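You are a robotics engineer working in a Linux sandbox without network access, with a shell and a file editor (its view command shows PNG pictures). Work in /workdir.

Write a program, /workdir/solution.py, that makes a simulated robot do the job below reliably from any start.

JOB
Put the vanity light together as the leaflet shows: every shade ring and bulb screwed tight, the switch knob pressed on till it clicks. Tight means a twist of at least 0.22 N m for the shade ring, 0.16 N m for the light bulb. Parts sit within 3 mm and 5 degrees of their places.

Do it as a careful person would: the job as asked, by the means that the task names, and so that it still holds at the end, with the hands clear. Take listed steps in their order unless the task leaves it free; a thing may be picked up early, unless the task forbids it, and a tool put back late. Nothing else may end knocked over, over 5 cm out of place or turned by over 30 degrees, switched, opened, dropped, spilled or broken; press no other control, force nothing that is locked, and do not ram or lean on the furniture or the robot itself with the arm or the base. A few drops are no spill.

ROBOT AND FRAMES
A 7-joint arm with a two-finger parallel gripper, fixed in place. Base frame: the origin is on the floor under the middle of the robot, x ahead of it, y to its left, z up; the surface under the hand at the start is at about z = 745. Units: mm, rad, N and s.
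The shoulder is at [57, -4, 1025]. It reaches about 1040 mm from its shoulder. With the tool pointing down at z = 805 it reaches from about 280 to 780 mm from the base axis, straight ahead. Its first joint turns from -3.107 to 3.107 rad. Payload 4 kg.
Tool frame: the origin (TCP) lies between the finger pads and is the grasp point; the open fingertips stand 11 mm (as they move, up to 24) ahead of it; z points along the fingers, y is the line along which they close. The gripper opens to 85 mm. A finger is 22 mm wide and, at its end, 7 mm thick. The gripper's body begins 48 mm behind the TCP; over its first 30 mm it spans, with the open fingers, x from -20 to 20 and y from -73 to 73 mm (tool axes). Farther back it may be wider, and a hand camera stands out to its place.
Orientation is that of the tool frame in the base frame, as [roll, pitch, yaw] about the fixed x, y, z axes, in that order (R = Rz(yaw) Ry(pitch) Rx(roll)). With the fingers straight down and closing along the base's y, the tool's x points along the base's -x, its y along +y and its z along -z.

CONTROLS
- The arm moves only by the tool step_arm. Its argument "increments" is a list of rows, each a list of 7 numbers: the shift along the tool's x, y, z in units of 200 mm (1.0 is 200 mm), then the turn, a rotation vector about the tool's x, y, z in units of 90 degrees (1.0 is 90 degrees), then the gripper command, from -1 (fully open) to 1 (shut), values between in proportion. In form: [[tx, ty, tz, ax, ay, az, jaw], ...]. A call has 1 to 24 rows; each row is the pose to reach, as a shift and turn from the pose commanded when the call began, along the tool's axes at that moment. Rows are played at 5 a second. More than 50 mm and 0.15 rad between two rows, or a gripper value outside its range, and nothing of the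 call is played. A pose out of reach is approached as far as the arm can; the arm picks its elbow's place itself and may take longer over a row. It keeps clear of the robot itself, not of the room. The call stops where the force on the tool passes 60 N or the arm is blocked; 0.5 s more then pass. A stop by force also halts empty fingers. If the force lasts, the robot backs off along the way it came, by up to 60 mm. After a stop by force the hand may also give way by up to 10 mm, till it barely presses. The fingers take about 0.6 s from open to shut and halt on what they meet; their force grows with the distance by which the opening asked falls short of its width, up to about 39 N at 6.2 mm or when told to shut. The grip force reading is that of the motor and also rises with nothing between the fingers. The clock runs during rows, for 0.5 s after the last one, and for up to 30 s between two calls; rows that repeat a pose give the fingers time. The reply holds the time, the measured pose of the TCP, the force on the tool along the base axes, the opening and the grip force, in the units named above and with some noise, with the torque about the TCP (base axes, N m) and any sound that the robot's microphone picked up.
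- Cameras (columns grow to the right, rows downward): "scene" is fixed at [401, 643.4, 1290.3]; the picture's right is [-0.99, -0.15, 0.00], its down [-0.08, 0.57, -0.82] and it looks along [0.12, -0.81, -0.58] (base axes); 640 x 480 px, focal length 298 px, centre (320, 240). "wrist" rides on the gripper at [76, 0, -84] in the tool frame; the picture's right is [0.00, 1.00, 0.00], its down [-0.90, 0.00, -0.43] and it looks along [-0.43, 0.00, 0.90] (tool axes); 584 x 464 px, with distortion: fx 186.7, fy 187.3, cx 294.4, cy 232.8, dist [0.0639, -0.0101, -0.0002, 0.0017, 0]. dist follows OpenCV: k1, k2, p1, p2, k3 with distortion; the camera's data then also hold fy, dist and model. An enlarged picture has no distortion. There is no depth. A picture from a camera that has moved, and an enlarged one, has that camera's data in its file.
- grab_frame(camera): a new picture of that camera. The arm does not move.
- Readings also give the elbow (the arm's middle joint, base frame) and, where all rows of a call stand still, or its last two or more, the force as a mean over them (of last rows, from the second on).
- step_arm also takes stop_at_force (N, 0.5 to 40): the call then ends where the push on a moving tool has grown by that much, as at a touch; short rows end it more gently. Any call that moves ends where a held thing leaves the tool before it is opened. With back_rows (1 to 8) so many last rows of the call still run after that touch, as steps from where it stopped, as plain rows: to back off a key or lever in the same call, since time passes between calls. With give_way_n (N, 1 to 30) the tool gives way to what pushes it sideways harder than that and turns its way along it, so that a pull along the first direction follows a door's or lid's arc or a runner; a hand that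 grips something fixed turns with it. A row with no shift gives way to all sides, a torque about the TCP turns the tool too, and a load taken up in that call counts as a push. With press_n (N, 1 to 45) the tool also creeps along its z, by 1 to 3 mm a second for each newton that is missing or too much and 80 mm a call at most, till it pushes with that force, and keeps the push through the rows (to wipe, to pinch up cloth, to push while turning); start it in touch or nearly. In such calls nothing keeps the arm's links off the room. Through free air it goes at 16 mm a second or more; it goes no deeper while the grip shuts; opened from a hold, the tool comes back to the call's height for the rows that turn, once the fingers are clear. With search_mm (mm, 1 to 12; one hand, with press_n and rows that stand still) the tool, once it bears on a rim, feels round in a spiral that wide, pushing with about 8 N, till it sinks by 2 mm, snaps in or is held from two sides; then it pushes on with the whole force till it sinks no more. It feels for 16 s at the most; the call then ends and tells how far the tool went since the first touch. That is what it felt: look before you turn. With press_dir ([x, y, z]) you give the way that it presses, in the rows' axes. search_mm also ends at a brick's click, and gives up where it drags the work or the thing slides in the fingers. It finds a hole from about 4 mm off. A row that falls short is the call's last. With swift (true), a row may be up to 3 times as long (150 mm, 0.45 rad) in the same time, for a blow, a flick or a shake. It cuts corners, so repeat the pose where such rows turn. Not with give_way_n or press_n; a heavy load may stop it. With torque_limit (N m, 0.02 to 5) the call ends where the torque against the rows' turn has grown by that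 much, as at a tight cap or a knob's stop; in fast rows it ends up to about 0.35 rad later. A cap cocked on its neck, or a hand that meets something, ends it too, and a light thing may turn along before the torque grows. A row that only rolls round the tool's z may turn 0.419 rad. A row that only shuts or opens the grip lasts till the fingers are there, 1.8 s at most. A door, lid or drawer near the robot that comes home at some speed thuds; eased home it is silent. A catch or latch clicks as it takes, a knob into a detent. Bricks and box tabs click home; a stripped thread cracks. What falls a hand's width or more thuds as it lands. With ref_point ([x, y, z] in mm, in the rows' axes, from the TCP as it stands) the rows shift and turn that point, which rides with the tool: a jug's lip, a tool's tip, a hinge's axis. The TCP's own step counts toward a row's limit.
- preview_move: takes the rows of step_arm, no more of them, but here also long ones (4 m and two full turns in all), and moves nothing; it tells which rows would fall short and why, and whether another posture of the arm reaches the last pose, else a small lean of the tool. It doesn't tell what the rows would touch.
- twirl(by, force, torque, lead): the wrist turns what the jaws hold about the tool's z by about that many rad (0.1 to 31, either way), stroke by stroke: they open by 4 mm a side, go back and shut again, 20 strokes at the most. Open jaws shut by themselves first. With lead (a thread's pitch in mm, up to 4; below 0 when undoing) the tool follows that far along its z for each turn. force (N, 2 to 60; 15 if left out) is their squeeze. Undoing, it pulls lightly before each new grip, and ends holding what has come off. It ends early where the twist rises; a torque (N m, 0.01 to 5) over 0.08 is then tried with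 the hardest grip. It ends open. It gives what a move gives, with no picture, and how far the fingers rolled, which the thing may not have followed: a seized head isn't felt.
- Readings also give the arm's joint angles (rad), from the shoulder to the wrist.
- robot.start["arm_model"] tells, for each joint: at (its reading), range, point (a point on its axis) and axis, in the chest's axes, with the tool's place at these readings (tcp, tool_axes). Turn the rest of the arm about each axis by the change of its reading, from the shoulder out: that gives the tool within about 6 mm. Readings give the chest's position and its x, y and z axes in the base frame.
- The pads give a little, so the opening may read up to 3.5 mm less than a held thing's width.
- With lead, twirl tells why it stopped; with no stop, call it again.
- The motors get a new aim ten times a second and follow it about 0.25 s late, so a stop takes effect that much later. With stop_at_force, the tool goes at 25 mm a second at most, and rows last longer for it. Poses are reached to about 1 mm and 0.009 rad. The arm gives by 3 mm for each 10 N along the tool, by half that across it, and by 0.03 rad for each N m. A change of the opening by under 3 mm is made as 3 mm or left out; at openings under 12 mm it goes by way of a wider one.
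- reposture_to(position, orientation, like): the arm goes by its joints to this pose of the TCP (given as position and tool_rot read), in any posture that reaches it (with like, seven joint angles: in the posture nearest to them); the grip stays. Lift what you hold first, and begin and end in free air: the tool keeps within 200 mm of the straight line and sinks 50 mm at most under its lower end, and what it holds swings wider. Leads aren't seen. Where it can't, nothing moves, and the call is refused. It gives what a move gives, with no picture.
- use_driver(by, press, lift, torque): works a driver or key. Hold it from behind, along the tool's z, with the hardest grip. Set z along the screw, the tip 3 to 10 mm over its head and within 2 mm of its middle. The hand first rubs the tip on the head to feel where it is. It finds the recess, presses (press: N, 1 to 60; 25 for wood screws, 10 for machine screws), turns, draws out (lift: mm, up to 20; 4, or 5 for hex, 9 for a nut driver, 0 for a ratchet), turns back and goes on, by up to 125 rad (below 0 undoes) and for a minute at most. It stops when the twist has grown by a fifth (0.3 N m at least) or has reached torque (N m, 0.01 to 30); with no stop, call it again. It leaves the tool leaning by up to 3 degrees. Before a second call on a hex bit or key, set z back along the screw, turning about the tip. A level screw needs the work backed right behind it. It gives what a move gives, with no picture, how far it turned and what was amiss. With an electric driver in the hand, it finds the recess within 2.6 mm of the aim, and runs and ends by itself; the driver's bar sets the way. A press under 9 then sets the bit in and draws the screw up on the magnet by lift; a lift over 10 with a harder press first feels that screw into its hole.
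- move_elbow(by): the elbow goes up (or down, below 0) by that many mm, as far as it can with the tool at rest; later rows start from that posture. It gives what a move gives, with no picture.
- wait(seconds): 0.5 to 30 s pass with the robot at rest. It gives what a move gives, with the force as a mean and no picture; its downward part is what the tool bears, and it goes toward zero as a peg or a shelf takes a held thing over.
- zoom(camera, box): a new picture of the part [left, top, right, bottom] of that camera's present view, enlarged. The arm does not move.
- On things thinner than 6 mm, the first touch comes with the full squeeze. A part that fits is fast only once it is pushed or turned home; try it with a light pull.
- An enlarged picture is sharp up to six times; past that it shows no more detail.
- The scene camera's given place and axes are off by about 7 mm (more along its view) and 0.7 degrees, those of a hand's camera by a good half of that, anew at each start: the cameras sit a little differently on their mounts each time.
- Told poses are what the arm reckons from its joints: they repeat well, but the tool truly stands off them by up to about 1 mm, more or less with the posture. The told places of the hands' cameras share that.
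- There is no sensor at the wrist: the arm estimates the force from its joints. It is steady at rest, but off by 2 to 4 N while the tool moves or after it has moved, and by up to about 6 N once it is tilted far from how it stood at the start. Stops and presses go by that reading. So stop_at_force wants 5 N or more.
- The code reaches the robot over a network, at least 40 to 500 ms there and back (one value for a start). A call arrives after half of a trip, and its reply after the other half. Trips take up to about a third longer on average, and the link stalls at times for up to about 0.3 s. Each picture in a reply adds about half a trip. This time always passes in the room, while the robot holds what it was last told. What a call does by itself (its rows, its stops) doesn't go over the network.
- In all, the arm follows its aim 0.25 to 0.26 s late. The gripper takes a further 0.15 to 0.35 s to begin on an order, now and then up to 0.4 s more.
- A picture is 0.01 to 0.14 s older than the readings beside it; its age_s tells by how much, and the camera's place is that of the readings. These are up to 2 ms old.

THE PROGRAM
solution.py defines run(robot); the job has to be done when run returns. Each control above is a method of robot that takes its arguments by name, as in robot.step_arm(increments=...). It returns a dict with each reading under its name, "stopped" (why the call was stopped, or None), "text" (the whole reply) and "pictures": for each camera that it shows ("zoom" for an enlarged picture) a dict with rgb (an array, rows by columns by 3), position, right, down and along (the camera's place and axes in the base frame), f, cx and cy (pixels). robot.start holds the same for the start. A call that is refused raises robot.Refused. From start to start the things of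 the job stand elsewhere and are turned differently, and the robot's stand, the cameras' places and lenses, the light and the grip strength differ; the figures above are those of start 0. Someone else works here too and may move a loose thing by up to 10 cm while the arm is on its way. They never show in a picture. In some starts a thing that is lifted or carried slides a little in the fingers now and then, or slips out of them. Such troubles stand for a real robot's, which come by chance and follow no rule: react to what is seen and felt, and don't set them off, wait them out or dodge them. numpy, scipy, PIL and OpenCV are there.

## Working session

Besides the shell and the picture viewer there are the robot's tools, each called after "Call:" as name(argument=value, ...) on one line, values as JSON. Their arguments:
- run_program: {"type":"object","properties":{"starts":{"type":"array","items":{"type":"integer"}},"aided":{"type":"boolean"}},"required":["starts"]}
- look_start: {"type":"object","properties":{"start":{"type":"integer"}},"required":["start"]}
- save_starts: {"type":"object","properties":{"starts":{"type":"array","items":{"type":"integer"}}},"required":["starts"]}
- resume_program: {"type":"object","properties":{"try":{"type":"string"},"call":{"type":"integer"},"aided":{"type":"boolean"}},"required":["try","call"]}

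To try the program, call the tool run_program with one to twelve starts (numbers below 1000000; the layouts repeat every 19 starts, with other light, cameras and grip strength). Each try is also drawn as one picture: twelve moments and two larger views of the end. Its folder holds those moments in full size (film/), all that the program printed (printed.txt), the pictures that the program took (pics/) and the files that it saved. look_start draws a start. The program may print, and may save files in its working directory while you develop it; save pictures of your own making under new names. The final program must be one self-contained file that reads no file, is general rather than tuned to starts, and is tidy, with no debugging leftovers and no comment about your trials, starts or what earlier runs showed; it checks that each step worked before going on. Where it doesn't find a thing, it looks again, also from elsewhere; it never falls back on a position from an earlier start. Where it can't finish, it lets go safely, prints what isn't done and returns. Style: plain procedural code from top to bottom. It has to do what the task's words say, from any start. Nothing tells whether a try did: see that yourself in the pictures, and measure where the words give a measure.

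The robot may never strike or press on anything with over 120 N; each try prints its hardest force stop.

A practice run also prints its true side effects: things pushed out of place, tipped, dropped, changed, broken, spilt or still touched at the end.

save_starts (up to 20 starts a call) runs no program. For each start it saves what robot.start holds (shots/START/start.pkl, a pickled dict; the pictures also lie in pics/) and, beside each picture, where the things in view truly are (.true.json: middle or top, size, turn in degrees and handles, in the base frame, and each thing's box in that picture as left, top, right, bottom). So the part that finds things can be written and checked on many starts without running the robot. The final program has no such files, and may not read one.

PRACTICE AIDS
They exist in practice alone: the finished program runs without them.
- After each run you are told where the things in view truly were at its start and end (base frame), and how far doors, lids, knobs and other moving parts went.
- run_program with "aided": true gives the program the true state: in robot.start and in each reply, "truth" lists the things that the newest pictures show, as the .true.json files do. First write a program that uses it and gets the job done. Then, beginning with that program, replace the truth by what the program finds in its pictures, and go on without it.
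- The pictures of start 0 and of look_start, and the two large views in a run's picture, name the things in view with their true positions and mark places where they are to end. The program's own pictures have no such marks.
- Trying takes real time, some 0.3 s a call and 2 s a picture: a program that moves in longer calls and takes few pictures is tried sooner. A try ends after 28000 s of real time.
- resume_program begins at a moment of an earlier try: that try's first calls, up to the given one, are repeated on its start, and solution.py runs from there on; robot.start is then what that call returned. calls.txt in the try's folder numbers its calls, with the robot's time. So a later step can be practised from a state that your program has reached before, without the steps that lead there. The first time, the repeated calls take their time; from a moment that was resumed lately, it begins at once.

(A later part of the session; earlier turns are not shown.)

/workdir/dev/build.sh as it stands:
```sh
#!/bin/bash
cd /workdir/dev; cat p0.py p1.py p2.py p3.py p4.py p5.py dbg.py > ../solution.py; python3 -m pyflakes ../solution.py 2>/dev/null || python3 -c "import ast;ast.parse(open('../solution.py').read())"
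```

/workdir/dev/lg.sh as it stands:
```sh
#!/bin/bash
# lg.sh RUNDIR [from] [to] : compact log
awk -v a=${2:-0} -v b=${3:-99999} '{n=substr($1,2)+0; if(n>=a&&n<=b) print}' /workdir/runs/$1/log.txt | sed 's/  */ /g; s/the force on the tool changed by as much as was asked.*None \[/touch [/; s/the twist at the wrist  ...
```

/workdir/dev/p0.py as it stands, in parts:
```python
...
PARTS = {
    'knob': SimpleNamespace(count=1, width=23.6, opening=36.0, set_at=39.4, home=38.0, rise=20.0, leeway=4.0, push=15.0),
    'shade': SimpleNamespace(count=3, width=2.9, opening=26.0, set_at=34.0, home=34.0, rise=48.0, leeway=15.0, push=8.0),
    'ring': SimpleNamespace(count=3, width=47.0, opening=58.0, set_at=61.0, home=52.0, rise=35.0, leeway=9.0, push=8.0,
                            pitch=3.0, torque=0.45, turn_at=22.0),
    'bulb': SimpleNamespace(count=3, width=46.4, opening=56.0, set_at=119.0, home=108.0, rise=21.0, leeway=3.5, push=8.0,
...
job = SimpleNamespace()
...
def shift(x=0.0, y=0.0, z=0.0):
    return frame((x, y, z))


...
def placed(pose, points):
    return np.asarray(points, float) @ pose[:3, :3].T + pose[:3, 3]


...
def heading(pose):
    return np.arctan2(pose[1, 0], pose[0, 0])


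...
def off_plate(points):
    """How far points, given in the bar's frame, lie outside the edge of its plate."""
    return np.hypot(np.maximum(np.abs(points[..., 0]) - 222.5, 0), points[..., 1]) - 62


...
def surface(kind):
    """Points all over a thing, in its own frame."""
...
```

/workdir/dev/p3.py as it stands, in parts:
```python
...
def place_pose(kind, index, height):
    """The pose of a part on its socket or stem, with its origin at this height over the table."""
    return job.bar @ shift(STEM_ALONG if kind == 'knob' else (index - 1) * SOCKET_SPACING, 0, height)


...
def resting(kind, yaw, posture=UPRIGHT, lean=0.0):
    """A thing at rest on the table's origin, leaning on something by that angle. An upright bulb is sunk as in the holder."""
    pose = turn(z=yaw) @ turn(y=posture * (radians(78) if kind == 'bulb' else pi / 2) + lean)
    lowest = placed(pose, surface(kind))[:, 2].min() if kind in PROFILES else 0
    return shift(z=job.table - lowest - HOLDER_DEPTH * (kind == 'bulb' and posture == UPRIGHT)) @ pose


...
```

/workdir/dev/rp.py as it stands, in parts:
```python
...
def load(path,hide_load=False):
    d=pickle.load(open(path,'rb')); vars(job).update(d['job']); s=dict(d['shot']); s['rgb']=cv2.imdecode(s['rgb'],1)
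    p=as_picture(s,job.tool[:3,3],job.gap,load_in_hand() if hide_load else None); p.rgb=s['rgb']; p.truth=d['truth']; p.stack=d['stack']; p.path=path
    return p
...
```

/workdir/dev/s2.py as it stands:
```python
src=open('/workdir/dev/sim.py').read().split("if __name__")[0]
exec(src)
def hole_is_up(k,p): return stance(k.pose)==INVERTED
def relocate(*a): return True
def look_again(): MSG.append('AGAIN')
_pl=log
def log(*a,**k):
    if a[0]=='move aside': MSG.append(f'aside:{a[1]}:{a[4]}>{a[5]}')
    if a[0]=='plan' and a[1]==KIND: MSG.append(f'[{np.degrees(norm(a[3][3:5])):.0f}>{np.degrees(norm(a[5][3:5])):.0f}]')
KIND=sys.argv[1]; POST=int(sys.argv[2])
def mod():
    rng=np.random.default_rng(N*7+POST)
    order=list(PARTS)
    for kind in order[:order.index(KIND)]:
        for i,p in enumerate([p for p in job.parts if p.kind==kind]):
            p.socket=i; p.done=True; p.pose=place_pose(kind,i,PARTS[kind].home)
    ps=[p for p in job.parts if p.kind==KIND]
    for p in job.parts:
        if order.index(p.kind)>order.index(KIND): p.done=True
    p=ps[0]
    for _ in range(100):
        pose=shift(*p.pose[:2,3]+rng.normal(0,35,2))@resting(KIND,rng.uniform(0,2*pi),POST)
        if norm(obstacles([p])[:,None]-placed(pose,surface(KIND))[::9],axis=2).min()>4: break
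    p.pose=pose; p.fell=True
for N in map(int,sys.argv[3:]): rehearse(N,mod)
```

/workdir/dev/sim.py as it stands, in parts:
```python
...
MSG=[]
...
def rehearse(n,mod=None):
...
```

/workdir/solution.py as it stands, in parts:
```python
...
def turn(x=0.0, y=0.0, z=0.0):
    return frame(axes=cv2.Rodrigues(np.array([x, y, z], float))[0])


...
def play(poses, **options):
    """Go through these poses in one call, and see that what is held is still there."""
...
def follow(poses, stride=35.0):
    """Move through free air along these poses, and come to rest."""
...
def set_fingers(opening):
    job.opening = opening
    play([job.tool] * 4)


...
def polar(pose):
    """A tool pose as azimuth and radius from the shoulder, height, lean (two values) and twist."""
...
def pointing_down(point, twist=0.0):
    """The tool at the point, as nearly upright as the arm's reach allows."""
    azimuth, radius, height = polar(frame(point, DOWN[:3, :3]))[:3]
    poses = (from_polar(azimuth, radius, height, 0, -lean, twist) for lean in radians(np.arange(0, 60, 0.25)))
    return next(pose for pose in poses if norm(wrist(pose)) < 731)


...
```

```bash
cd /workdir && cat > dev/s6.py <<'EOF'
exec(open('/workdir/dev/sim.py').read().split("if __name__")[0])
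def relocate(*a): return True
def log(*a,**k):
    if a[0]=='move aside': MSG.append(f'aside:{a[1]}:{a[4]}>{a[5]}')
    if a[0]=='plan': MSG.append(f'[{np.degrees(norm(a[3][3:5])):.0f}>{np.degrees(norm(a[5][3:5])):.0f} d{a[8]:.0f}]')
def mod():
    vars(job).update(pickle.load(open('/workdir/runs/'+sys.argv[1],'rb'))['job'])
    for p in job.parts:
        if p.kind=='bulb': p.done=True
rehearse(0,mod)
EOF
OMP_NUM_THREADS=1 python3 dev/s6.py 025_start86/z441.pkl
cat > dev/s7.py <<'EOF'
# rings rolled against the bar / holder, or leaning there
exec(open('/workdir/dev/s2.py').read().split("def mod")[0])
def mod():
    rng=np.random.default_rng(N*7+POST)
    for kind in ('knob','shade'):
        for i,p in enumerate([p for p in job.parts if p.kind==kind]):
            p.socket=i; p.done=True; p.pose=place_pose(kind,i,PARTS[kind].home)
    for p in job.parts:
        if p.kind=='bulb': p.done=True
    ps=[p for p in job.parts if p.kind=='ring']
    for i in (1,2): ps[i].socket=i; ps[i].done=True; ps[i].pose=place_pose('ring',i,52)
    p=ps[0]; side=np.sign(placed(inv(job.bar),job.shoulder)[1])
    for _ in range(100):
        x=rng.uniform(-250,250); yaw=heading(job.bar)+(rng.uniform(-1,1) if POST==1 else side*pi/2+rng.uniform(-.4,.4))
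        r=resting('ring',yaw,1,0 if POST==1 else -rng.uniform(.7,1.3))
        for y in np.arange(130,60,-1.):
            pose=shift(*placed(job.bar,[x,side*y,0])[:2])@r
            q=placed(pose,surface('ring')); 
            if off_plate(placed(inv(job.bar),q[q[:,2]<745+18])).min()<0: break
        others=np.vstack([placed(t.pose,surface(t.kind)) for t in job.parts+[job.holder] if t is not p])
        if KDTree(others).query(q)[0].min()>3: break
    p.pose=pose; p.fell=True; MSG.append(f'x{x:.0f} y{y:.0f}')
for N in map(int,sys.argv[3:]): rehearse(N,mod)
EOF
export OMP_NUM_THREADS=1
(timeout 500 python3 dev/s7.py ring 1 $(seq 0 18) > /tmp/k1.txt 2>&1) &
(timeout 500 python3 dev/s7.py ring 0 $(seq 0 18) > /tmp/k2.txt 2>&1); wait; tail -n 30 /tmp/k1.txt /tmp/k2.txt | cut -c1-150
```

```text
0 1s [15>15 d31] FAIL the fingers did not close on the ring (gap 47) rehearse/next_step/bring/move_aside/pick_up
==> /tmp/k1.txt <==
0 2s x6 y87 [30>0] FAIL the fingers did not close on the ring (gap 47) rehearse/next_step/bring/move_aside/pick_up
1 3s x-87 y86 [30>15] aside:ring:1>1 [30>60] aside:ring:1>0 [0>0]
2 3s x96 y88 [15>15] aside:ring:1>1 [30>60] aside:ring:1>0 [0>0]
3 11s x-67 y88 [30>15] aside:ring:1>1 [30>60] aside:ring:1>0 [0>0]
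4 1s x-225 y84 [15>0] FAIL the fingers did not close on the ring (gap 47) rehearse/next_step/bring/move_aside/pick_up
5 1s x-160 y86 [15>0] FAIL the fingers did not close on the ring (gap 47) rehearse/next_step/bring/move_aside/pick_up
6 2s x76 y87 [45>45] aside:ring:1>0 REPOST REPOST [5>5]
7 156s x24 y87 aside:bulb:1>1 FAIL found no way to take the ring rehearse/next_step/bring/make_room
8 30s x-53 y88 aside:bulb:1>1 [45>15] FAIL the fingers did not close on the ring (gap 47) rehearse/next_step/bring/move_aside/pick_up
9 8s x222 y84 [15>0] FAIL the fingers did not close on the ring (gap 47) rehearse/next_step/bring/move_aside/pick_up
10 1s x-123 y85 [15>0] FAIL the fingers did not close on the ring (gap 47) rehearse/next_step/bring/move_aside/pick_up
11 4s x-41 y88 [45>45] aside:ring:1>1 [45>45] aside:ring:1>0 [0>0]
12 1s x-228 y84 [15>15] FAIL the fingers did not close on the ring (gap 47) rehearse/next_step/bring/move_aside/pick_up
13 4s x50 y88 FAIL found no way to take the ring rehearse/next_step/bring/make_room
14 51s x3 y86 aside:bulb:0>1 [45>0] FAIL the fingers did not close on the ring (gap 47) rehearse/next_step/bring/move_aside/pick_up
15 2s x241 y81 [45>45] aside:ring:1>0 [0>0]
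16 1s x-215 y88 [0>15] FAIL the fingers did not close on the ring (gap 47) rehearse/next_step/bring/move_aside/pick_up
17 10s x177 y87 [45>15] FAIL the fingers did not close on the ring (gap 47) rehearse/next_step/bring/move_aside/pick_up
18 1s x-219 y88 [0>0] FAIL the fingers did not close on the ring (gap 47) rehearse/next_step/bring/move_aside/pick_up

==> /tmp/k2.txt <==
0 8s x68 y76 [18>33] aside:ring:1>0 REPOST REPOST [0>0]
1 6s x63 y89 [6>20]
2 2s x165 y85 [30>5]
3 1s x141 y84 [25>0]
4 6s x-234 y76 [12>30]
5 1s x-81 y88 [18>0]
6 2s x137 y88 [16>5]
7 3s x62 y75 [19>30] aside:ring:1>0 [5>5]
8 79s x53 y82 FAIL found no way to take the ring rehearse/next_step/bring/make_room
9 1s x30 y79 [48>5]
10 3s x-60 y78 [27>12]
11 1s x143 y75 [23>20]
12 3s x116 y88 [19>5]
13 9s x-108 y88 [17>5] aside:ring:0>0 [0>0]
14 80s x222 y76 [2>45] aside:ring:1>1 [45>45] aside:ring:1>0 [0>0]
15 9s x-107 y86 [20>5] aside:ring:0>0 [0>0]
16 12s x-192 y89 [49>45] aside:ring:0>0 [12>12]
17 1s x228 y88 [22>0]
18 2s x-247 y79 [36>12] aside:ring:1>0 [0>0]
```

```bash
cd /workdir && cat > dev/scen2.py <<'EOF'


_tight = screw_tight
def screw_tight(part):
    _tight(part)
    about = PARTS[part.kind]
    if part.socket != 1: return
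    grip = place_pose(part.kind, part.socket, about.home)[:3, 3] + [0, 0, about.turn_at]
    tw = polar(job.tool)[5]
    follow([pointing_down(grip + [0, 0, 25], tw), pointing_down(grip, tw)], stride=10)
    set_fingers(0.0)
    base = job.tool; ts = []
    for a in [0, 0] + list(np.arange(1, 15) * 0.006) + [0.12, 0.2, 0.3]:
        r = play([base @ turn(z=-a)] * 3); ts.append(round(r['torque'][2], 2))
    log('UNDO', part.kind, np.array(ts) - ts[1])
    set_fingers(about.opening + 10)
    follow([pointing_down(grip + [0, 0, r], tw) for r in (25, 50)], stride=10)
    part.pose = place_pose(part.kind, part.socket, about.home)
    _tight(part)
EOF
bash dev/build.sh; cat dev/scen2.py >> solution.py
```

```text
(no output)
```

Call:
run_program(starts=[96,97,98,99,100,101,102,103,105,106], aided=false)

```text
start 96: the program ran to its end; ended at 1760 s after 640 calls; force stops 0; side effects: none; picture: runs/026_start96/film.png
truly, at the start (base frame, mm): lamp bar middle [615.0, 270.0, 781.0], turned -90.0 degrees; glass shade middle [801.0, 598.0, 775.0], turned -160.0 degrees; glass shade middle [475.0, 689.0, 775.0], turned -117.0 degrees; glass shade middle [494.0, -131.0, 775.0], turned -99.0 degrees; shade ring middle [384.0, 231.0, 760.0], turned 176.0 degrees; light bulb middle [413.0, 312.0, 765.0], turned -27.0 degrees; shade ring middle [480.0, 430.0, 760.0], turned 82.0 degrees; light bulb middle [380.0, 125.0, 765.0], turned -174.0 degrees; shade ring middle [482.0, 345.0, 760.0], turned 101.0 degrees; light bulb middle [408.0, 63.0, 765.0], turned 21.0 degrees; switch knob middle [728.0, -70.0, 756.0], turned 129.0 degrees; bulb holder middle [460.0, 140.0, 756.0], turned -90.0 degrees
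truly, at the end (base frame, mm): lamp bar middle [610.0, 271.0, 781.0], turned -91.0 degrees; glass shade middle [610.0, 270.0, 809.0], turned 150.0 degrees; glass shade middle [612.0, 430.0, 809.0], turned -151.0 degrees; glass shade middle [606.0, 111.0, 809.0], turned -91.0 degrees; shade ring middle [610.0, 271.0, 797.0], turned 166.0 degrees; light bulb middle [610.0, 271.0, 835.0], turned -33.0 degrees; shade ring middle [607.0, 111.0, 797.0], turned 63.0 degrees; light bulb middle [607.0, 111.0, 835.0], turned 143.0 degrees; shade ring middle [613.0, 431.0, 797.0], turned 98.0 degrees; light bulb middle [613.0, 431.0, 835.0], turned 124.0 degrees; switch knob middle [605.0, 19.0, 783.0], turned 152.0 degrees; bulb holder middle [460.0, 140.0, 756.0], turned -90.0 degrees
Trouble: the knob is not home.
Trouble: the knob is not home.
The vanity light is assembled.

start 97: the program ran to its end; ended at 1566 s after 516 calls; force stops 0; side effects: none; picture: runs/026_start97/film.png
truly, at the start (base frame, mm): lamp bar middle [649.0, 172.0, 781.0], turned -91.0 degrees; glass shade middle [620.0, 589.0, 775.0], turned -83.0 degrees; glass shade middle [432.0, 493.0, 775.0], turned 101.0 degrees; glass shade middle [453.0, -214.0, 775.0], turned -88.0 degrees; shade ring middle [476.0, 331.0, 760.0], turned -94.0 degrees; light bulb middle [541.0, 131.0, 765.0], turned 28.0 degrees; shade ring middle [386.0, -29.0, 760.0], turned -23.0 degrees; light bulb middle [646.0, -199.0, 765.0], turned 12.0 degrees; shade ring middle [450.0, 251.0, 760.0], turned 20.0 degrees; light bulb middle [460.0, -35.0, 790.0], turned -90.0 degrees; switch knob middle [568.0, -179.0, 756.0], turned -159.0 degrees; bulb holder middle [460.0, 40.0, 756.0],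 turned -90.0 degrees
truly, at the end (base frame, mm): lamp bar middle [648.0, 172.0, 781.0], turned -91.0 degrees; glass shade middle [649.0, 172.0, 809.0], turned -91.0 degrees; glass shade middle [652.0, 331.0, 809.0], turned 89.0 degrees; glass shade middle [645.0, 12.0, 809.0], turned -31.0 degrees; shade ring middle [652.0, 332.0, 797.0], turned -106.0 degrees; light bulb middle [652.0, 332.0, 835.0], turned 103.0 degrees; shade ring middle [645.0, 12.0, 797.0], turned -35.0 degrees; light bulb middle [648.0, 172.0, 835.0], turned 93.0 degrees; shade ring middle [648.0, 172.0, 797.0], turned 10.0 degrees; light bulb middle [645.0, 12.0, 835.0], turned -90.0 degrees; switch knob middle [643.0, -80.0, 783.0], turned -149.0 degrees; bulb holder middle [460.0, 40.0, 756.0], turned -90.0 degrees
The vanity light is assembled.

start 98: the program ran to its end; ended at 1630 s after 613 calls; force stops 0; side effects: none; picture: runs/026_start98/film.png
truly, at the start (base frame, mm): lamp bar middle [576.0, 185.0, 781.0], turned -89.0 degrees; glass shade middle [718.0, 594.0, 775.0], turned -17.0 degrees; glass shade middle [493.0, 638.0, 775.0], turned 76.0 degrees; glass shade middle [651.0, -217.0, 775.0], turned -78.0 degrees; shade ring middle [457.0, 231.0, 760.0], turned -9.0 degrees; light bulb middle [321.0, 31.0, 765.0], turned 149.0 degrees; shade ring middle [445.0, 310.0, 760.0], turned 129.0 degrees; light bulb middle [325.0, 142.0, 765.0], turned 157.0 degrees; shade ring middle [366.0, 489.0, 760.0], turned 21.0 degrees; light bulb middle [391.0, -237.0, 765.0], turned -70.0 degrees; switch knob middle [692.0, -43.0, 756.0], turned 59.0 degrees
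truly, at the end (base frame, mm): lamp bar middle [574.0, 186.0, 781.0], turned -89.0 degrees; glass shade middle [573.0, 346.0, 809.0], turned -29.0 degrees; glass shade middle [575.0, 185.0, 809.0], turned 32.0 degrees; glass shade middle [577.0, 25.0, 809.0], turned -29.0 degrees; shade ring middle [577.0, 26.0, 797.0], turned -33.0 degrees; light bulb middle [572.0, 346.0, 835.0], turned 175.0 degrees; shade ring middle [572.0, 346.0, 797.0], turned 117.0 degrees; light bulb middle [574.0, 186.0, 835.0], turned 176.0 degrees; shade ring middle [574.0, 186.0, 797.0], turned -22.0 degrees; light bulb middle [577.0, 26.0, 835.0], turned -55.0 degrees; switch knob middle [578.0, -66.0, 783.0], turned 106.0 degrees; leaflet middle [765.0, 220.0, 878.0], turned -92.0 degrees; bulb holder middle [410.0, 40.0, 756.0], turned -90.0 degrees
Trouble: the fingers did not close on the shade (gap 0.0).
Trouble: a shade is not where it was.
Trouble: it found no way there; nothing moved.
The vanity light is assembled.

start 99: the program ran to its end; ended at 1478 s after 528 calls; force stops 0; side effects: none; picture: runs/026_start99/film.png
truly, at the start (base frame, mm): lamp bar middle [627.0, 120.0, 781.0], turned -98.0 degrees; glass shade middle [751.0, 510.0, 775.0], turned 86.0 degrees; glass shade middle [565.0, 620.0, 775.0], turned 179.0 degrees; glass shade middle [508.0, -278.0, 775.0], turned -94.0 degrees; shade ring middle [463.0, 354.0, 760.0], turned 177.0 degrees; light bulb middle [377.0, 102.0, 765.0], turned -7.0 degrees; shade ring middle [397.0, 280.0, 760.0], turned 37.0 degrees; light bulb middle [476.0, 14.0, 790.0], turned -90.0 degrees; shade ring middle [411.0, 195.0, 760.0], turned 27.0 degrees; light bulb middle [400.0, -20.0,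 765.0], turned 6.0 degrees; switch knob middle [752.0, -203.0, 756.0], turned 23.0 degrees
truly, at the end (base frame, mm): lamp bar middle [625.0, 120.0, 781.0], turned -99.0 degrees; glass shade middle [626.0, 120.0, 809.0], turned 22.0 degrees; glass shade middle [651.0, 279.0, 809.0], turned 141.0 degrees; glass shade middle [600.0, -38.0, 809.0], turned -39.0 degrees; shade ring middle [650.0, 278.0, 797.0], turned 117.0 degrees; light bulb middle [650.0, 278.0, 835.0], turned 110.0 degrees; shade ring middle [600.0, -38.0, 797.0], turned -22.0 degrees; light bulb middle [600.0, -38.0, 835.0], turned -98.0 degrees; shade ring middle [625.0, 120.0, 797.0], turned 17.0 degrees; light bulb middle [625.0, 120.0, 835.0], turned 111.0 degrees; switch knob middle [586.0, -129.0, 783.0], turned 34.0 degrees; bulb holder middle [476.0, 14.0, 756.0], turned -90.0 degrees
Trouble: the fingers did not close on the ring (gap 0.0).
The vanity light is assembled.

start 100: the program ran to its end; ended at 1687 s after 597 calls; force stops 0; side effects: none; picture: runs/026_start100/film.png
truly, at the start (base frame, mm): lamp bar middle [615.0, 170.0, 781.0], turned -90.0 degrees; glass shade middle [786.0, 576.0, 775.0], turned -175.0 degrees; glass shade middle [542.0, 583.0, 775.0], turned -86.0 degrees; glass shade middle [487.0, -257.0, 775.0], turned -116.0 degrees; shade ring middle [470.0, 323.0, 760.0], turned 106.0 degrees; light bulb middle [465.0, 193.0, 765.0], turned -73.0 degrees; shade ring middle [376.0, 180.0, 760.0], turned 113.0 degrees; light bulb middle [484.0, 13.0, 790.0], turned -95.0 degrees; shade ring middle [375.0, 47.0, 760.0], turned -163.0 degrees; light bulb middle [388.0, -73.0, 765.0], turned 178.0 degrees; switch knob middle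 [648.0, -182.0, 756.0], turned -15.0 degrees
truly, at the end (base frame, mm): lamp bar middle [614.0, 170.0, 781.0], turned -90.0 degrees; glass shade middle [615.0, 170.0, 809.0], turned 150.0 degrees; glass shade middle [615.0, 331.0, 809.0], turned -90.0 degrees; glass shade middle [613.0, 9.0, 809.0], turned -90.0 degrees; shade ring middle [614.0, 330.0, 797.0], turned 110.0 degrees; light bulb middle [614.0, 170.0, 835.0], turned 120.0 degrees; shade ring middle [614.0, 170.0, 797.0], turned 99.0 degrees; light bulb middle [614.0, 10.0, 835.0], turned -87.0 degrees; shade ring middle [614.0, 10.0, 797.0], turned -171.0 degrees; light bulb middle [614.0, 330.0, 835.0], turned -171.0 degrees; switch knob middle [614.0, -82.0, 783.0], turned 16.0 degrees; bulb holder middle [484.0, 13.0, 756.0], turned -95.0 degrees
Trouble: the fingers met something on their way to the shade.
Trouble: the ring slipped out of the fingers.
The vanity light is assembled.

start 101: the program ran to its end; ended at 1750 s after 557 calls; force stops 0; side effects: none; picture: runs/026_start101/film.png
truly, at the start (base frame, mm): lamp bar middle [683.0, 186.0, 781.0], turned -90.0 degrees; glass shade middle [674.0, 622.0, 775.0], turned -113.0 degrees; glass shade middle [483.0, 521.0, 775.0], turned -88.0 degrees; glass shade middle [472.0, -208.0, 775.0], turned 111.0 degrees; shade ring middle [570.0, 382.0, 760.0], turned -65.0 degrees; light bulb middle [711.0, -161.0, 765.0], turned 112.0 degrees; shade ring middle [524.0, 300.0, 760.0], turned -81.0 degrees; light bulb middle [438.0, 364.0, 765.0], turned 160.0 degrees; shade ring middle [495.0, 191.0, 760.0], turned -175.0 degrees; light bulb middle [441.0, 92.0, 765.0], turned 8.0 degrees; switch knob middle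 [577.0, -29.0, 756.0], turned 96.0 degrees; bulb holder middle [510.0, 40.0, 756.0], turned -90.0 degrees
truly, at the end (base frame, mm): lamp bar middle [682.0, 186.0, 781.0], turned -90.0 degrees; glass shade middle [683.0, 186.0, 809.0], turned -149.0 degrees; glass shade middle [681.0, 347.0, 809.0], turned -89.0 degrees; glass shade middle [684.0, 27.0, 809.0], turned 151.0 degrees; shade ring middle [681.0, 346.0, 797.0], turned -68.0 degrees; light bulb middle [683.0, 26.0, 835.0], turned 110.0 degrees; shade ring middle [683.0, 26.0, 797.0], turned -125.0 degrees; light bulb middle [681.0, 346.0, 835.0], turned -173.0 degrees; shade ring middle [682.0, 186.0, 797.0], turned 162.0 degrees; light bulb middle [682.0, 186.0, 835.0], turned 92.0 degrees; switch knob middle [684.0, -66.0, 783.0], turned 98.0 degrees; bulb holder middle [510.0, 40.0, 756.0], turned -90.0 degrees; leaflet middle [902.0, 83.0, 878.0], turned -95.0 degrees
Trouble: the fingers did not close on the ring (gap 0.0).
The vanity light is assembled.

start 102: the program ran to its end; ended at 1562 s after 525 calls; force stops 0; side effects: none; picture: runs/026_start102/film.png
truly, at the start (base frame, mm): lamp bar middle [715.0, 120.0, 781.0], turned -90.0 degrees; glass shade middle [781.0, 570.0, 775.0], turned -150.0 degrees; glass shade middle [561.0, 451.0, 775.0], turned 95.0 degrees; glass shade middle [713.0, -271.0, 775.0], turned 78.0 degrees; shade ring middle [604.0, 284.0, 760.0], turned 88.0 degrees; light bulb middle [615.0, -24.0, 765.0], turned -107.0 degrees; shade ring middle [518.0, 294.0, 760.0], turned -76.0 degrees; light bulb middle [597.0, 183.0, 765.0], turned 19.0 degrees; shade ring middle [505.0, 156.0, 760.0], turned 29.0 degrees; light bulb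 middle [480.0, -97.0, 765.0], turned -172.0 degrees; switch knob middle [813.0, 117.0, 756.0], turned 114.0 degrees; bulb holder middle [560.0, -10.0, 756.0], turned -90.0 degrees
truly, at the end (base frame, mm): lamp bar middle [715.0, 119.0, 781.0], turned -90.0 degrees; glass shade middle [715.0, 119.0, 809.0], turned 150.0 degrees; glass shade middle [715.0, 279.0, 809.0], turned 90.0 degrees; glass shade middle [715.0, -40.0, 809.0], turned 90.0 degrees; shade ring middle [714.0, -41.0, 797.0], turned 60.0 degrees; light bulb middle [714.0, -41.0, 835.0], turned 100.0 degrees; shade ring middle [715.0, 279.0, 797.0], turned -115.0 degrees; light bulb middle [715.0, 119.0, 835.0], turned 62.0 degrees; shade ring middle [715.0, 119.0, 797.0], turned -1.0 degrees; light bulb middle [715.0, 279.0, 835.0], turned -126.0 degrees; bulb holder middle [560.0, -10.0, 756.0], turned -90.0 degrees
The vanity light is assembled.

start 103: the program ran to its end; ended at 1522 s after 514 calls; force stops 0; side effects: none; picture: runs/026_start103/film.png
truly, at the start (base frame, mm): lamp bar middle [620.0, 47.0, 781.0], turned -91.0 degrees; glass shade middle [698.0, 453.0, 775.0], turned -23.0 degrees; glass shade middle [473.0, 434.0, 775.0], turned -171.0 degrees; glass shade middle [448.0, -288.0, 775.0], turned -13.0 degrees; shade ring middle [465.0, 260.0, 760.0], turned -99.0 degrees; light bulb middle [395.0, 182.0, 765.0], turned 130.0 degrees; shade ring middle [510.0, 153.0, 760.0], turned -80.0 degrees; light bulb middle [516.0, -94.0, 765.0], turned -73.0 degrees; shade ring middle [353.0, -122.0, 760.0], turned -164.0 degrees; light bulb middle [435.0, 100.0, 765.0], turned 1.0 degrees; switch knob middle [714.0, -313.0, 756.0], turned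 -102.0 degrees; bulb holder middle [460.0, -60.0, 756.0], turned -90.0 degrees
truly, at the end (base frame, mm): lamp bar middle [619.0, 47.0, 781.0], turned -91.0 degrees; glass shade middle [621.0, 207.0, 809.0], turned -31.0 degrees; glass shade middle [620.0, 46.0, 809.0], turned 149.0 degrees; glass shade middle [618.0, -113.0, 809.0], turned 29.0 degrees; shade ring middle [619.0, 47.0, 797.0], turned -141.0 degrees; light bulb middle [621.0, 207.0, 835.0], turned 105.0 degrees; shade ring middle [621.0, 207.0, 797.0], turned -83.0 degrees; light bulb middle [617.0, -113.0, 835.0], turned 88.0 degrees; shade ring middle [617.0, -113.0, 797.0], turned -145.0 degrees; light bulb middle [619.0, 47.0, 835.0], turned 74.0 degrees; switch knob middle [616.0, -205.0, 783.0], turned -102.0 degrees; bulb holder middle [460.0, -60.0, 756.0], turned -90.0 degrees; leaflet middle [891.0, 38.0, 878.0], turned -85.0 degrees
The vanity light is assembled.

start 105: the program ran to its end; ended at 1789 s after 523 calls; force stops 0; side effects: none; picture: runs/026_start105/film.png
truly, at the start (base frame, mm): lamp bar middle [615.0, 220.0, 781.0], turned -90.0 degrees; glass shade middle [805.0, 596.0, 775.0], turned -16.0 degrees; glass shade middle [526.0, 645.0, 775.0], turned -76.0 degrees; glass shade middle [480.0, -184.0, 775.0], turned 85.0 degrees; shade ring middle [492.0, 387.0, 760.0], turned -53.0 degrees; light bulb middle [486.0, 159.0, 790.0], turned -96.0 degrees; shade ring middle [413.0, 307.0, 760.0], turned -100.0 degrees; light bulb middle [390.0, -3.0, 765.0], turned 49.0 degrees; shade ring middle [503.0, 284.0, 760.0], turned -148.0 degrees; light bulb middle [732.0, -90.0, 765.0], turned -28.0 degrees; switch knob middle [393.0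, 61.0, 756.0], turned -143.0 degrees; bulb holder middle [477.0, 85.0, 756.0], turned -96.0 degrees
truly, at the end (base frame, mm): lamp bar middle [615.0, 220.0, 781.0], turned -90.0 degrees; glass shade middle [616.0, 220.0, 809.0], turned -29.0 degrees; glass shade middle [614.0, 380.0, 809.0], turned -89.0 degrees; glass shade middle [614.0, 60.0, 809.0], turned 90.0 degrees; shade ring middle [615.0, 220.0, 797.0], turned -62.0 degrees; light bulb middle [615.0, 220.0, 835.0], turned -88.0 degrees; shade ring middle [615.0, 380.0, 797.0], turned -100.0 degrees; light bulb middle [615.0, 380.0, 835.0], turned 90.0 degrees; shade ring middle [615.0, 60.0, 797.0], turned -175.0 degrees; light bulb middle [615.0, 60.0, 835.0], turned -51.0 degrees; switch knob middle [615.0, -32.0, 783.0], turned -157.0 degrees; bulb holder middle [477.0, 85.0, 756.0], turned -96.0 degrees
The vanity light is assembled.

start 106: the program ran to its end; ended at 1666 s after 528 calls; force stops 0; side effects: none; picture: runs/026_start106/film.png
truly, at the start (base frame, mm): lamp bar middle [492.0, 378.0, 781.0], turned -45.0 degrees; glass shade middle [439.0, 751.0, 775.0], turned -175.0 degrees; glass shade middle [194.0, 643.0, 775.0], turned 152.0 degrees; glass shade middle [652.0, -13.0, 775.0], turned -62.0 degrees; shade ring middle [451.0, 107.0, 760.0], turned 133.0 degrees; light bulb middle [360.0, 196.0, 765.0], turned -102.0 degrees; shade ring middle [214.0, 360.0, 760.0], turned -63.0 degrees; light bulb middle [482.0, 193.0, 790.0], turned -40.0 degrees; shade ring middle [322.0, 316.0, 760.0], turned 41.0 degrees; light bulb middle [811.0, 163.0, 765.0], turned -97.0 degrees; switch knob middle [745.0, 272.0, 756.0], turned 60.0 degrees; center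 cap middle [-60.0, 767.0, 752.0], turned -45.0 degrees
truly, at the end (base frame, mm): lamp bar middle [491.0, 378.0, 781.0], turned -45.0 degrees; glass shade middle [491.0, 379.0, 809.0], turned 135.0 degrees; glass shade middle [378.0, 492.0, 809.0], turned 135.0 degrees; glass shade middle [604.0, 265.0, 809.0], turned -45.0 degrees; shade ring middle [604.0, 265.0, 797.0], turned 154.0 degrees; light bulb middle [378.0, 492.0, 835.0], turned 113.0 degrees; shade ring middle [378.0, 492.0, 797.0], turned -67.0 degrees; light bulb middle [604.0, 265.0, 835.0], turned -43.0 degrees; shade ring middle [491.0, 378.0, 797.0], turned 27.0 degrees; light bulb middle [491.0, 378.0, 835.0], turned -57.0 degrees; switch knob middle [669.0, 200.0, 783.0], turned 60.0 degrees; bulb holder middle [482.0, 193.0, 756.0], turned -40.0 degrees
Trouble: it found no way there; nothing moved.
The vanity light is assembled.
```

```bash
cd /workdir && grep -h UNDO runs/026*/log.txt | sed 's/  */ /g' | cut -c1-150; bash dev/lg.sh 026_start96 50 110 | grep -v -E "candidate|attempt:|confirm (bulb|holder|ring|shade)" | cut -c1-170 | head -40; grep -h " bar " runs/026_start96/log.txt | sed 's/  */ /g' | tr '\n' ';'
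```

```text
[355 827s] UNDO ring [0.08 0. 0.09 0.1 0.11 0.26 0.25 0.22 0.14 0.13 0.1 0.33 0.27 0.33 0.09 0.12 0.15 0.02 0.12]
[539 1470s] UNDO bulb [ 0. 0. -0.02 -0.24 -0.47 -0.52 -0.53 -0.51 -0.62 -0.5 -0.47 -0.55 -0.53 -0.43 -0.55 -0.54 -0.53 -0.2 -0.21]
[260 628s] UNDO ring [ 0.14 0. -0.1 -0.3 -0.32 -0.28 -0.2 -0.29 -0.12 -0.19 -0.15 -0.22 -0.22 -0.18 0.18 0.1 0.21 0.19 0.31]
[542 1710s] UNDO bulb [ 0. 0. -0.22 -0.32 -0.3 -0.27 -0.34 -0.33 -0.36 -0.32 -0.4 -0.4 -0.41 -0.39 -0.38 -0.38 -0.36 -0.17 -0.24]
[265 580s] UNDO ring [-0.01 0. -0.5 -0.56 -0.71 -0.72 -0.61 -0.58 -0.48 -0.48 -0.66 -0.6 -0.52 -0.49 -0.41 -0.42 -0.06 -0.2 -0.14]
[466 1340s] UNDO bulb [ 0.02 0. 0. -0.24 -0.22 -0.22 -0.22 -0.14 -0.22 -0.21 -0.18 -0.18 -0.12 -0.07 -0.08 -0.02 -0.23 -0.15 -0.09]
[296 755s] UNDO ring [ 0.03 0. 0.18 -0.19 -0.17 -0.31 -0.11 -0.47 -0.55 -0.33 -0.46 -0.46 -0.41 -0.31 -0.47 -0.52 -0.24 -0.1 -0.06]
[455 1318s] UNDO bulb [-0.01 0. 0. -0.23 -0.29 -0.27 -0.27 -0.25 -0.25 -0.25 -0.23 -0.22 -0.2 -0.18 -0.2 -0.15 -0.24 -0.16 -0.13]
[282 865s] UNDO ring [ 0.2 0. -0.02 -0.14 -0.29 -0.55 -0.59 -0.59 -0.58 -0.57 -0.57 -0.56 -0.48 -0.63 -0.46 -0.44 -0.29 -0.17 -0.16]
[397 1309s] UNDO bulb [ 0.01 0. -0.23 -0.34 -0.24 -0.22 -0.29 -0.28 -0.26 -0.25 -0.25 -0.18 -0.25 -0.1 -0.19 -0.16 -0.28 -0.29 -0.17]
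[267 652s] UNDO ring [ 0.06 0. -0.17 -0.1 -0.35 -0.36 -0.27 -0.33 -0.38 -0.42 -0.45 -0.35 -0.32 -0.48 -0.25 -0.22 -0.42 -0.19 0.04]
[467 1462s] UNDO bulb [ 0.01 0. -0.22 -0.32 -0.28 -0.28 -0.31 -0.32 -0.3 -0.2 -0.2 -0.3 -0.35 -0.38 -0.38 -0.36 -0.36 -0.14 -0.24]
[336 675s] UNDO ring [ 0.17 0. -0.29 -0.39 -0.67 -0.71 -0.77 -0.72 -0.73 -0.74 -0.6 -0.68 -0.56 -0.11 -0.14 -0.31 -0.2 -0.15 -0.25]
[495 1272s] UNDO bulb [-0.01 0. -0.21 -0.31 -0.3 -0.28 -0.28 -0.26 -0.24 -0.26 -0.24 -0.26 -0.26 -0.28 -0.3 -0.26 -0.31 -0.16 -0.1 ]
[342 931s] UNDO ring [-0.1 0. -0.56 -0.68 -0.69 -0.83 -0.8 -0.83 -0.95 -1.01 -1.03 -0.98 -1.02 -1.1 -0.85 -0.92 -0.68 -0.46 -0.42]
[458 1351s] UNDO bulb [ 0. 0. -0.21 -0.22 -0.24 -0.24 -0.26 -0.25 -0.23 -0.24 -0.25 -0.29 -0.28 -0.22 -0.3 -0.3 -0.34 -0.14 -0.05]
[328 757s] UNDO ring [ 0.39 0. -0.03 -0.3 -0.51 -0.44 -0.3 -0.47 -0.54 -0.53 -0.6 -0.23 -0.37 -0.64 -0.52 -0.49 -0.07 0.13 0.17]
[552 1425s] UNDO bulb [ 0. 0. -0.02 -0.28 -0.28 -0.26 -0.24 -0.27 -0.34 -0.19 -0.16 -0.19 -0.24 -0.19 -0.21 -0.24 -0.22 -0.38 -0.11]
[312 710s] UNDO ring [ 0.04 0. 0.01 -0.2 -0.68 -0.75 -0.88 -0.93 -0.91 -0.79 -0.81 -0.9 -0.78 -0.82 -1.01 -0.7 -0.48 -0.18 -0.09]
[470 1279s] UNDO bulb [ 0. 0. -0.01 -0.29 -0.27 -0.32 -0.32 -0.36 -0.35 -0.34 -0.35 -0.32 -0.31 -0.32 -0.28 -0.28 -0.13 -0.04 0. ]
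[50 99s] confirm knob 1.0 [-0.9 0.61 -0.02]
[50 99s] confirm knob 1.0 [-0. 0. 0.]
[53 102s] plan knob pick [ -0.11 672.46 773.78 0. 0. -0.16] place [ 0.03 556.29 802.21 -0. 0. -0.03] hold [0. 0. 0.] 18.0
[55 105s] confirm knob 0.95 [ 0.07 0.15 -0.03]
[63 122s] hold knob 0.88 [-0.1 -0.12 0.52] [ 0.01 -0.02 -0. ]
[64 122s] place knob [-0.01 0.04 0. ] -0.0
[68 128s] >> step_arm stopped in row 11: the force on the tool changed by as much as was ask None [616.7, 17.7, 808.7] [0.2, -0.4, 0.8] 23.6
[68 128s] put on knob [0.93 0.18 6.82]
[71 133s] >> step_arm stopped in row 9: the force on the tool changed by as much as was aske None [617.3, 17.4, 809.1] [0.8, 1.1, 0.9] 23.6
[71 133s] put on knob [ 1.53 -0.12 7.22]
[74 138s] >> step_arm stopped in row 9: the force on the tool changed by as much as was aske None [617.0, 17.3, 807.1] [-1.3, -3.7, 0.7] 23.6
[74 138s] put on knob [ 1.23 -0.22 5.22]
[77 144s] >> step_arm stopped in row 9: the force on the tool changed by as much as was aske None [615.7, 17.8, 807.0] [0.5, -0.2, 0.8] 23.6
[77 144s] put on knob [-0.07 0.28 5.12]
[80 148s] >> step_arm stopped in row 8: the force on the tool changed by as much as was aske None [615.3, 17.7, 806.9] [1.5, 0.1, 0.5] 23.6
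[80 148s] put on knob [-0.47 0.18 5.02]
[85 153s] hold knob 0.49 [ 0.03 -0.05 -0.32] [ 0. 0. -0.]
[86 153s] place knob [-3.62 0.09 0. ] -0.14
[90 159s] >> step_arm stopped in row 9: the force on the tool changed by as much as was aske None [611.1, 17.0, 812.8] [0.9, -0.9, 0.6] 23.6
[90 159s] put on knob [-1.01 -0.55 11.23]
[93 164s] >> step_arm stopped in row 11: the force on the tool changed by as much as was ask None [613.9, 17.3, 807.0] [-0.1, -0.2, 2.2] 23.6
[93 164s] put on knob [ 1.79 -0.25 5.43]
[96 169s] >> step_arm stopped in row 7: the force on the tool changed by as much as was aske None [613.7, 18.4, 809.5] [0.7, -0.6, 2.9] 23.6
[96 169s] put on knob [1.59 0.85 7.93]
[99 174s] >> step_arm stopped in row 10: the force on the tool changed by as much as was ask None [612.7, 17.9, 807.0] [1.2, -2.2, 1.6] 23.6
[99 174s] put on knob [0.59 0.35 5.43]
[102 179s] >> step_arm stopped in row 9: the force on the tool changed by as much as was aske None [611.6, 18.0, 806.8] [-0.6, -3.1, 1.2] 23.6
[102 179s] put on knob [-0.51 0.45 5.23]
[105 184s] >> step_arm stopped in row 8: the force on the tool changed by as much as was aske None [610.5, 17.8, 807.1] [0.3, 0.9, 0.7] 23.6
[105 184s] put on knob [-1.61 0.25 5.53]
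[108 189s] >> step_arm stopped in row 8: the force on the tool changed by as much as was aske None [610.6, 18.1, 807.0] [-0.1, 2.9, 1.5] 23.6
[108 189s] put on knob [-1.51 0.55 5.43]
[45 92s] bar [0.03 0.11] 0.04 100.09;[177 294s] bar [-0.77 0.6 ] -1.07 100.09;[192 317s] bar [-0.19 0.04] -0.02 100.02;[221 369s] bar [ 0.07 -0.13] 0.02 100.04;[250 420s] bar [-0.15 -0.22] -0.01 100.02;[279 474s] bar [0.33 0.08] -0.01 100.09;[352 712s] bar [-0.19 -0.04] 0.02 100.01;[394 891s] bar [-0.04 0.13] 0.04 100.04;[436 1063s] bar [-0.04 -0.25] -0.08 100.09;[511 1310s] bar [-0.11 0.03] 0.01 100.09;[534 1360s] bar [-0.19 0.38] -0.01 100.07;[577 1537s] bar [0.81 0.32] 0.01 100.04;[598 1583s] bar [-0.03 -0.37] 0.0 100.09;
```

```bash
cd /workdir && for r in 98 106 100; do echo == $r; grep -B5 -A1 -E "met something|found no way there" runs/026_start$r/log.txt | grep -v -E "candidate" | sed 's/  */ /g' | cut -c1-260; done
```

```text
== 98
[430 1002s] preview: row 7, 8 (row 7: joint 6, 7 at its end (1 is at the shoulder); short by 47.0 mm and 1.833 rad; another posture of the arm reaches the last pose)
[431 1002s] preview: row 5, 6, 7, 8 (row 5: joint 6, 7 at its end (1 is at the shoulder); short by 53.0 mm and 0.471 rad; another posture of the arm reaches the last pose)
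[432 1002s] preview: row 5, 6, 7, 8 (row 5: joint 6, 7 at its end (1 is at the shoulder); short by 25.0 mm and 0.227 rad; another posture of the arm reaches the last pose)
[433 1002s] preview: row 5, 6, 7, 8 (row 5: joint 6, 7 at its end (1 is at the shoulder); short by 15.0 mm and 0.175 rad; another posture of the arm reaches the last pose)
[434 1002s] preview: row 6, 7, 8 (row 6: joint 6, 7 at its end (1 is at the shoulder); short by 40.0 mm and 0.873 rad; another posture of the arm reaches the last pose)
[440 1023s] PRINT Trouble: it found no way there; nothing moved.
[440 1023s] attempt:1717 / next_step:1707 / bring:1555 / put_on:1428 / take_aim:1396 / viewpoint:1120 / unwind:982 / reposture:428 / reposture:428 / reposture:422 / f:1785 / call:67 / _answer:53 q [0.024, 0.768, -0.037, 0.766, 0.33, 2.025, -0.019]
== 106
[40 65s] stem {0: 0.15714285714285714, 2: 0.6521739130434783} 744.52 [ 78.72 1.47 -77.99]
[40 65s] stock [('knob', array([744., 272.])), ('shade', array([651., -13.])), ('shade', array([193., 643.])), ('shade', array([439., 751.])), ('ring', array([214., 360.])), ('ring', array([322., 316.])), ('ring', array([451., 107.])), ('bulb', array([794., 17
[46 90s] PRINT Trouble: it found no way there; nothing moved.
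[46 90s] attempt:1717 / next_step:1704 / retrieve:1682 / look_again:1258 / survey:1144 / reposture:428 / reposture:428 / reposture:422 / f:1785 / call:67 / _answer:53 q [1.422, 0.241, -0.045, 1.489, 0.012, 1.412, 0.49]
== 100
[154 271s] confirm shade 0.85 [-0.17 0.23 -0.13]
[154 271s] confirm shade 0.85 [0. 0. 0.01]
[157 274s] plan shade pick [ -0.43 465.14 797.08 -0.3 -0.17 0.51] place [ 0.12 527.43 831.37 -0.32 -0.14 0.4 ] hold [-20. 0. 0.] 81.82
[159 278s] confirm shade 0.9 [0.13 0.11 0.67]
[161 284s] >> step_arm stopped in row 16: the force on the tool changed by as much as was ask None [483.5, -182.9, 833.1] [-0.9, 0.3, 1.9] 25.5
[161 284s] PRINT Trouble: the fingers met something on their way to the shade.
[161 284s] attempt:1717 / next_step:1707 / bring:1553 / pick_up:1331 q [0.113, 0.613, 0.438, 1.916, 0.154, 0.553, 0.183]
```

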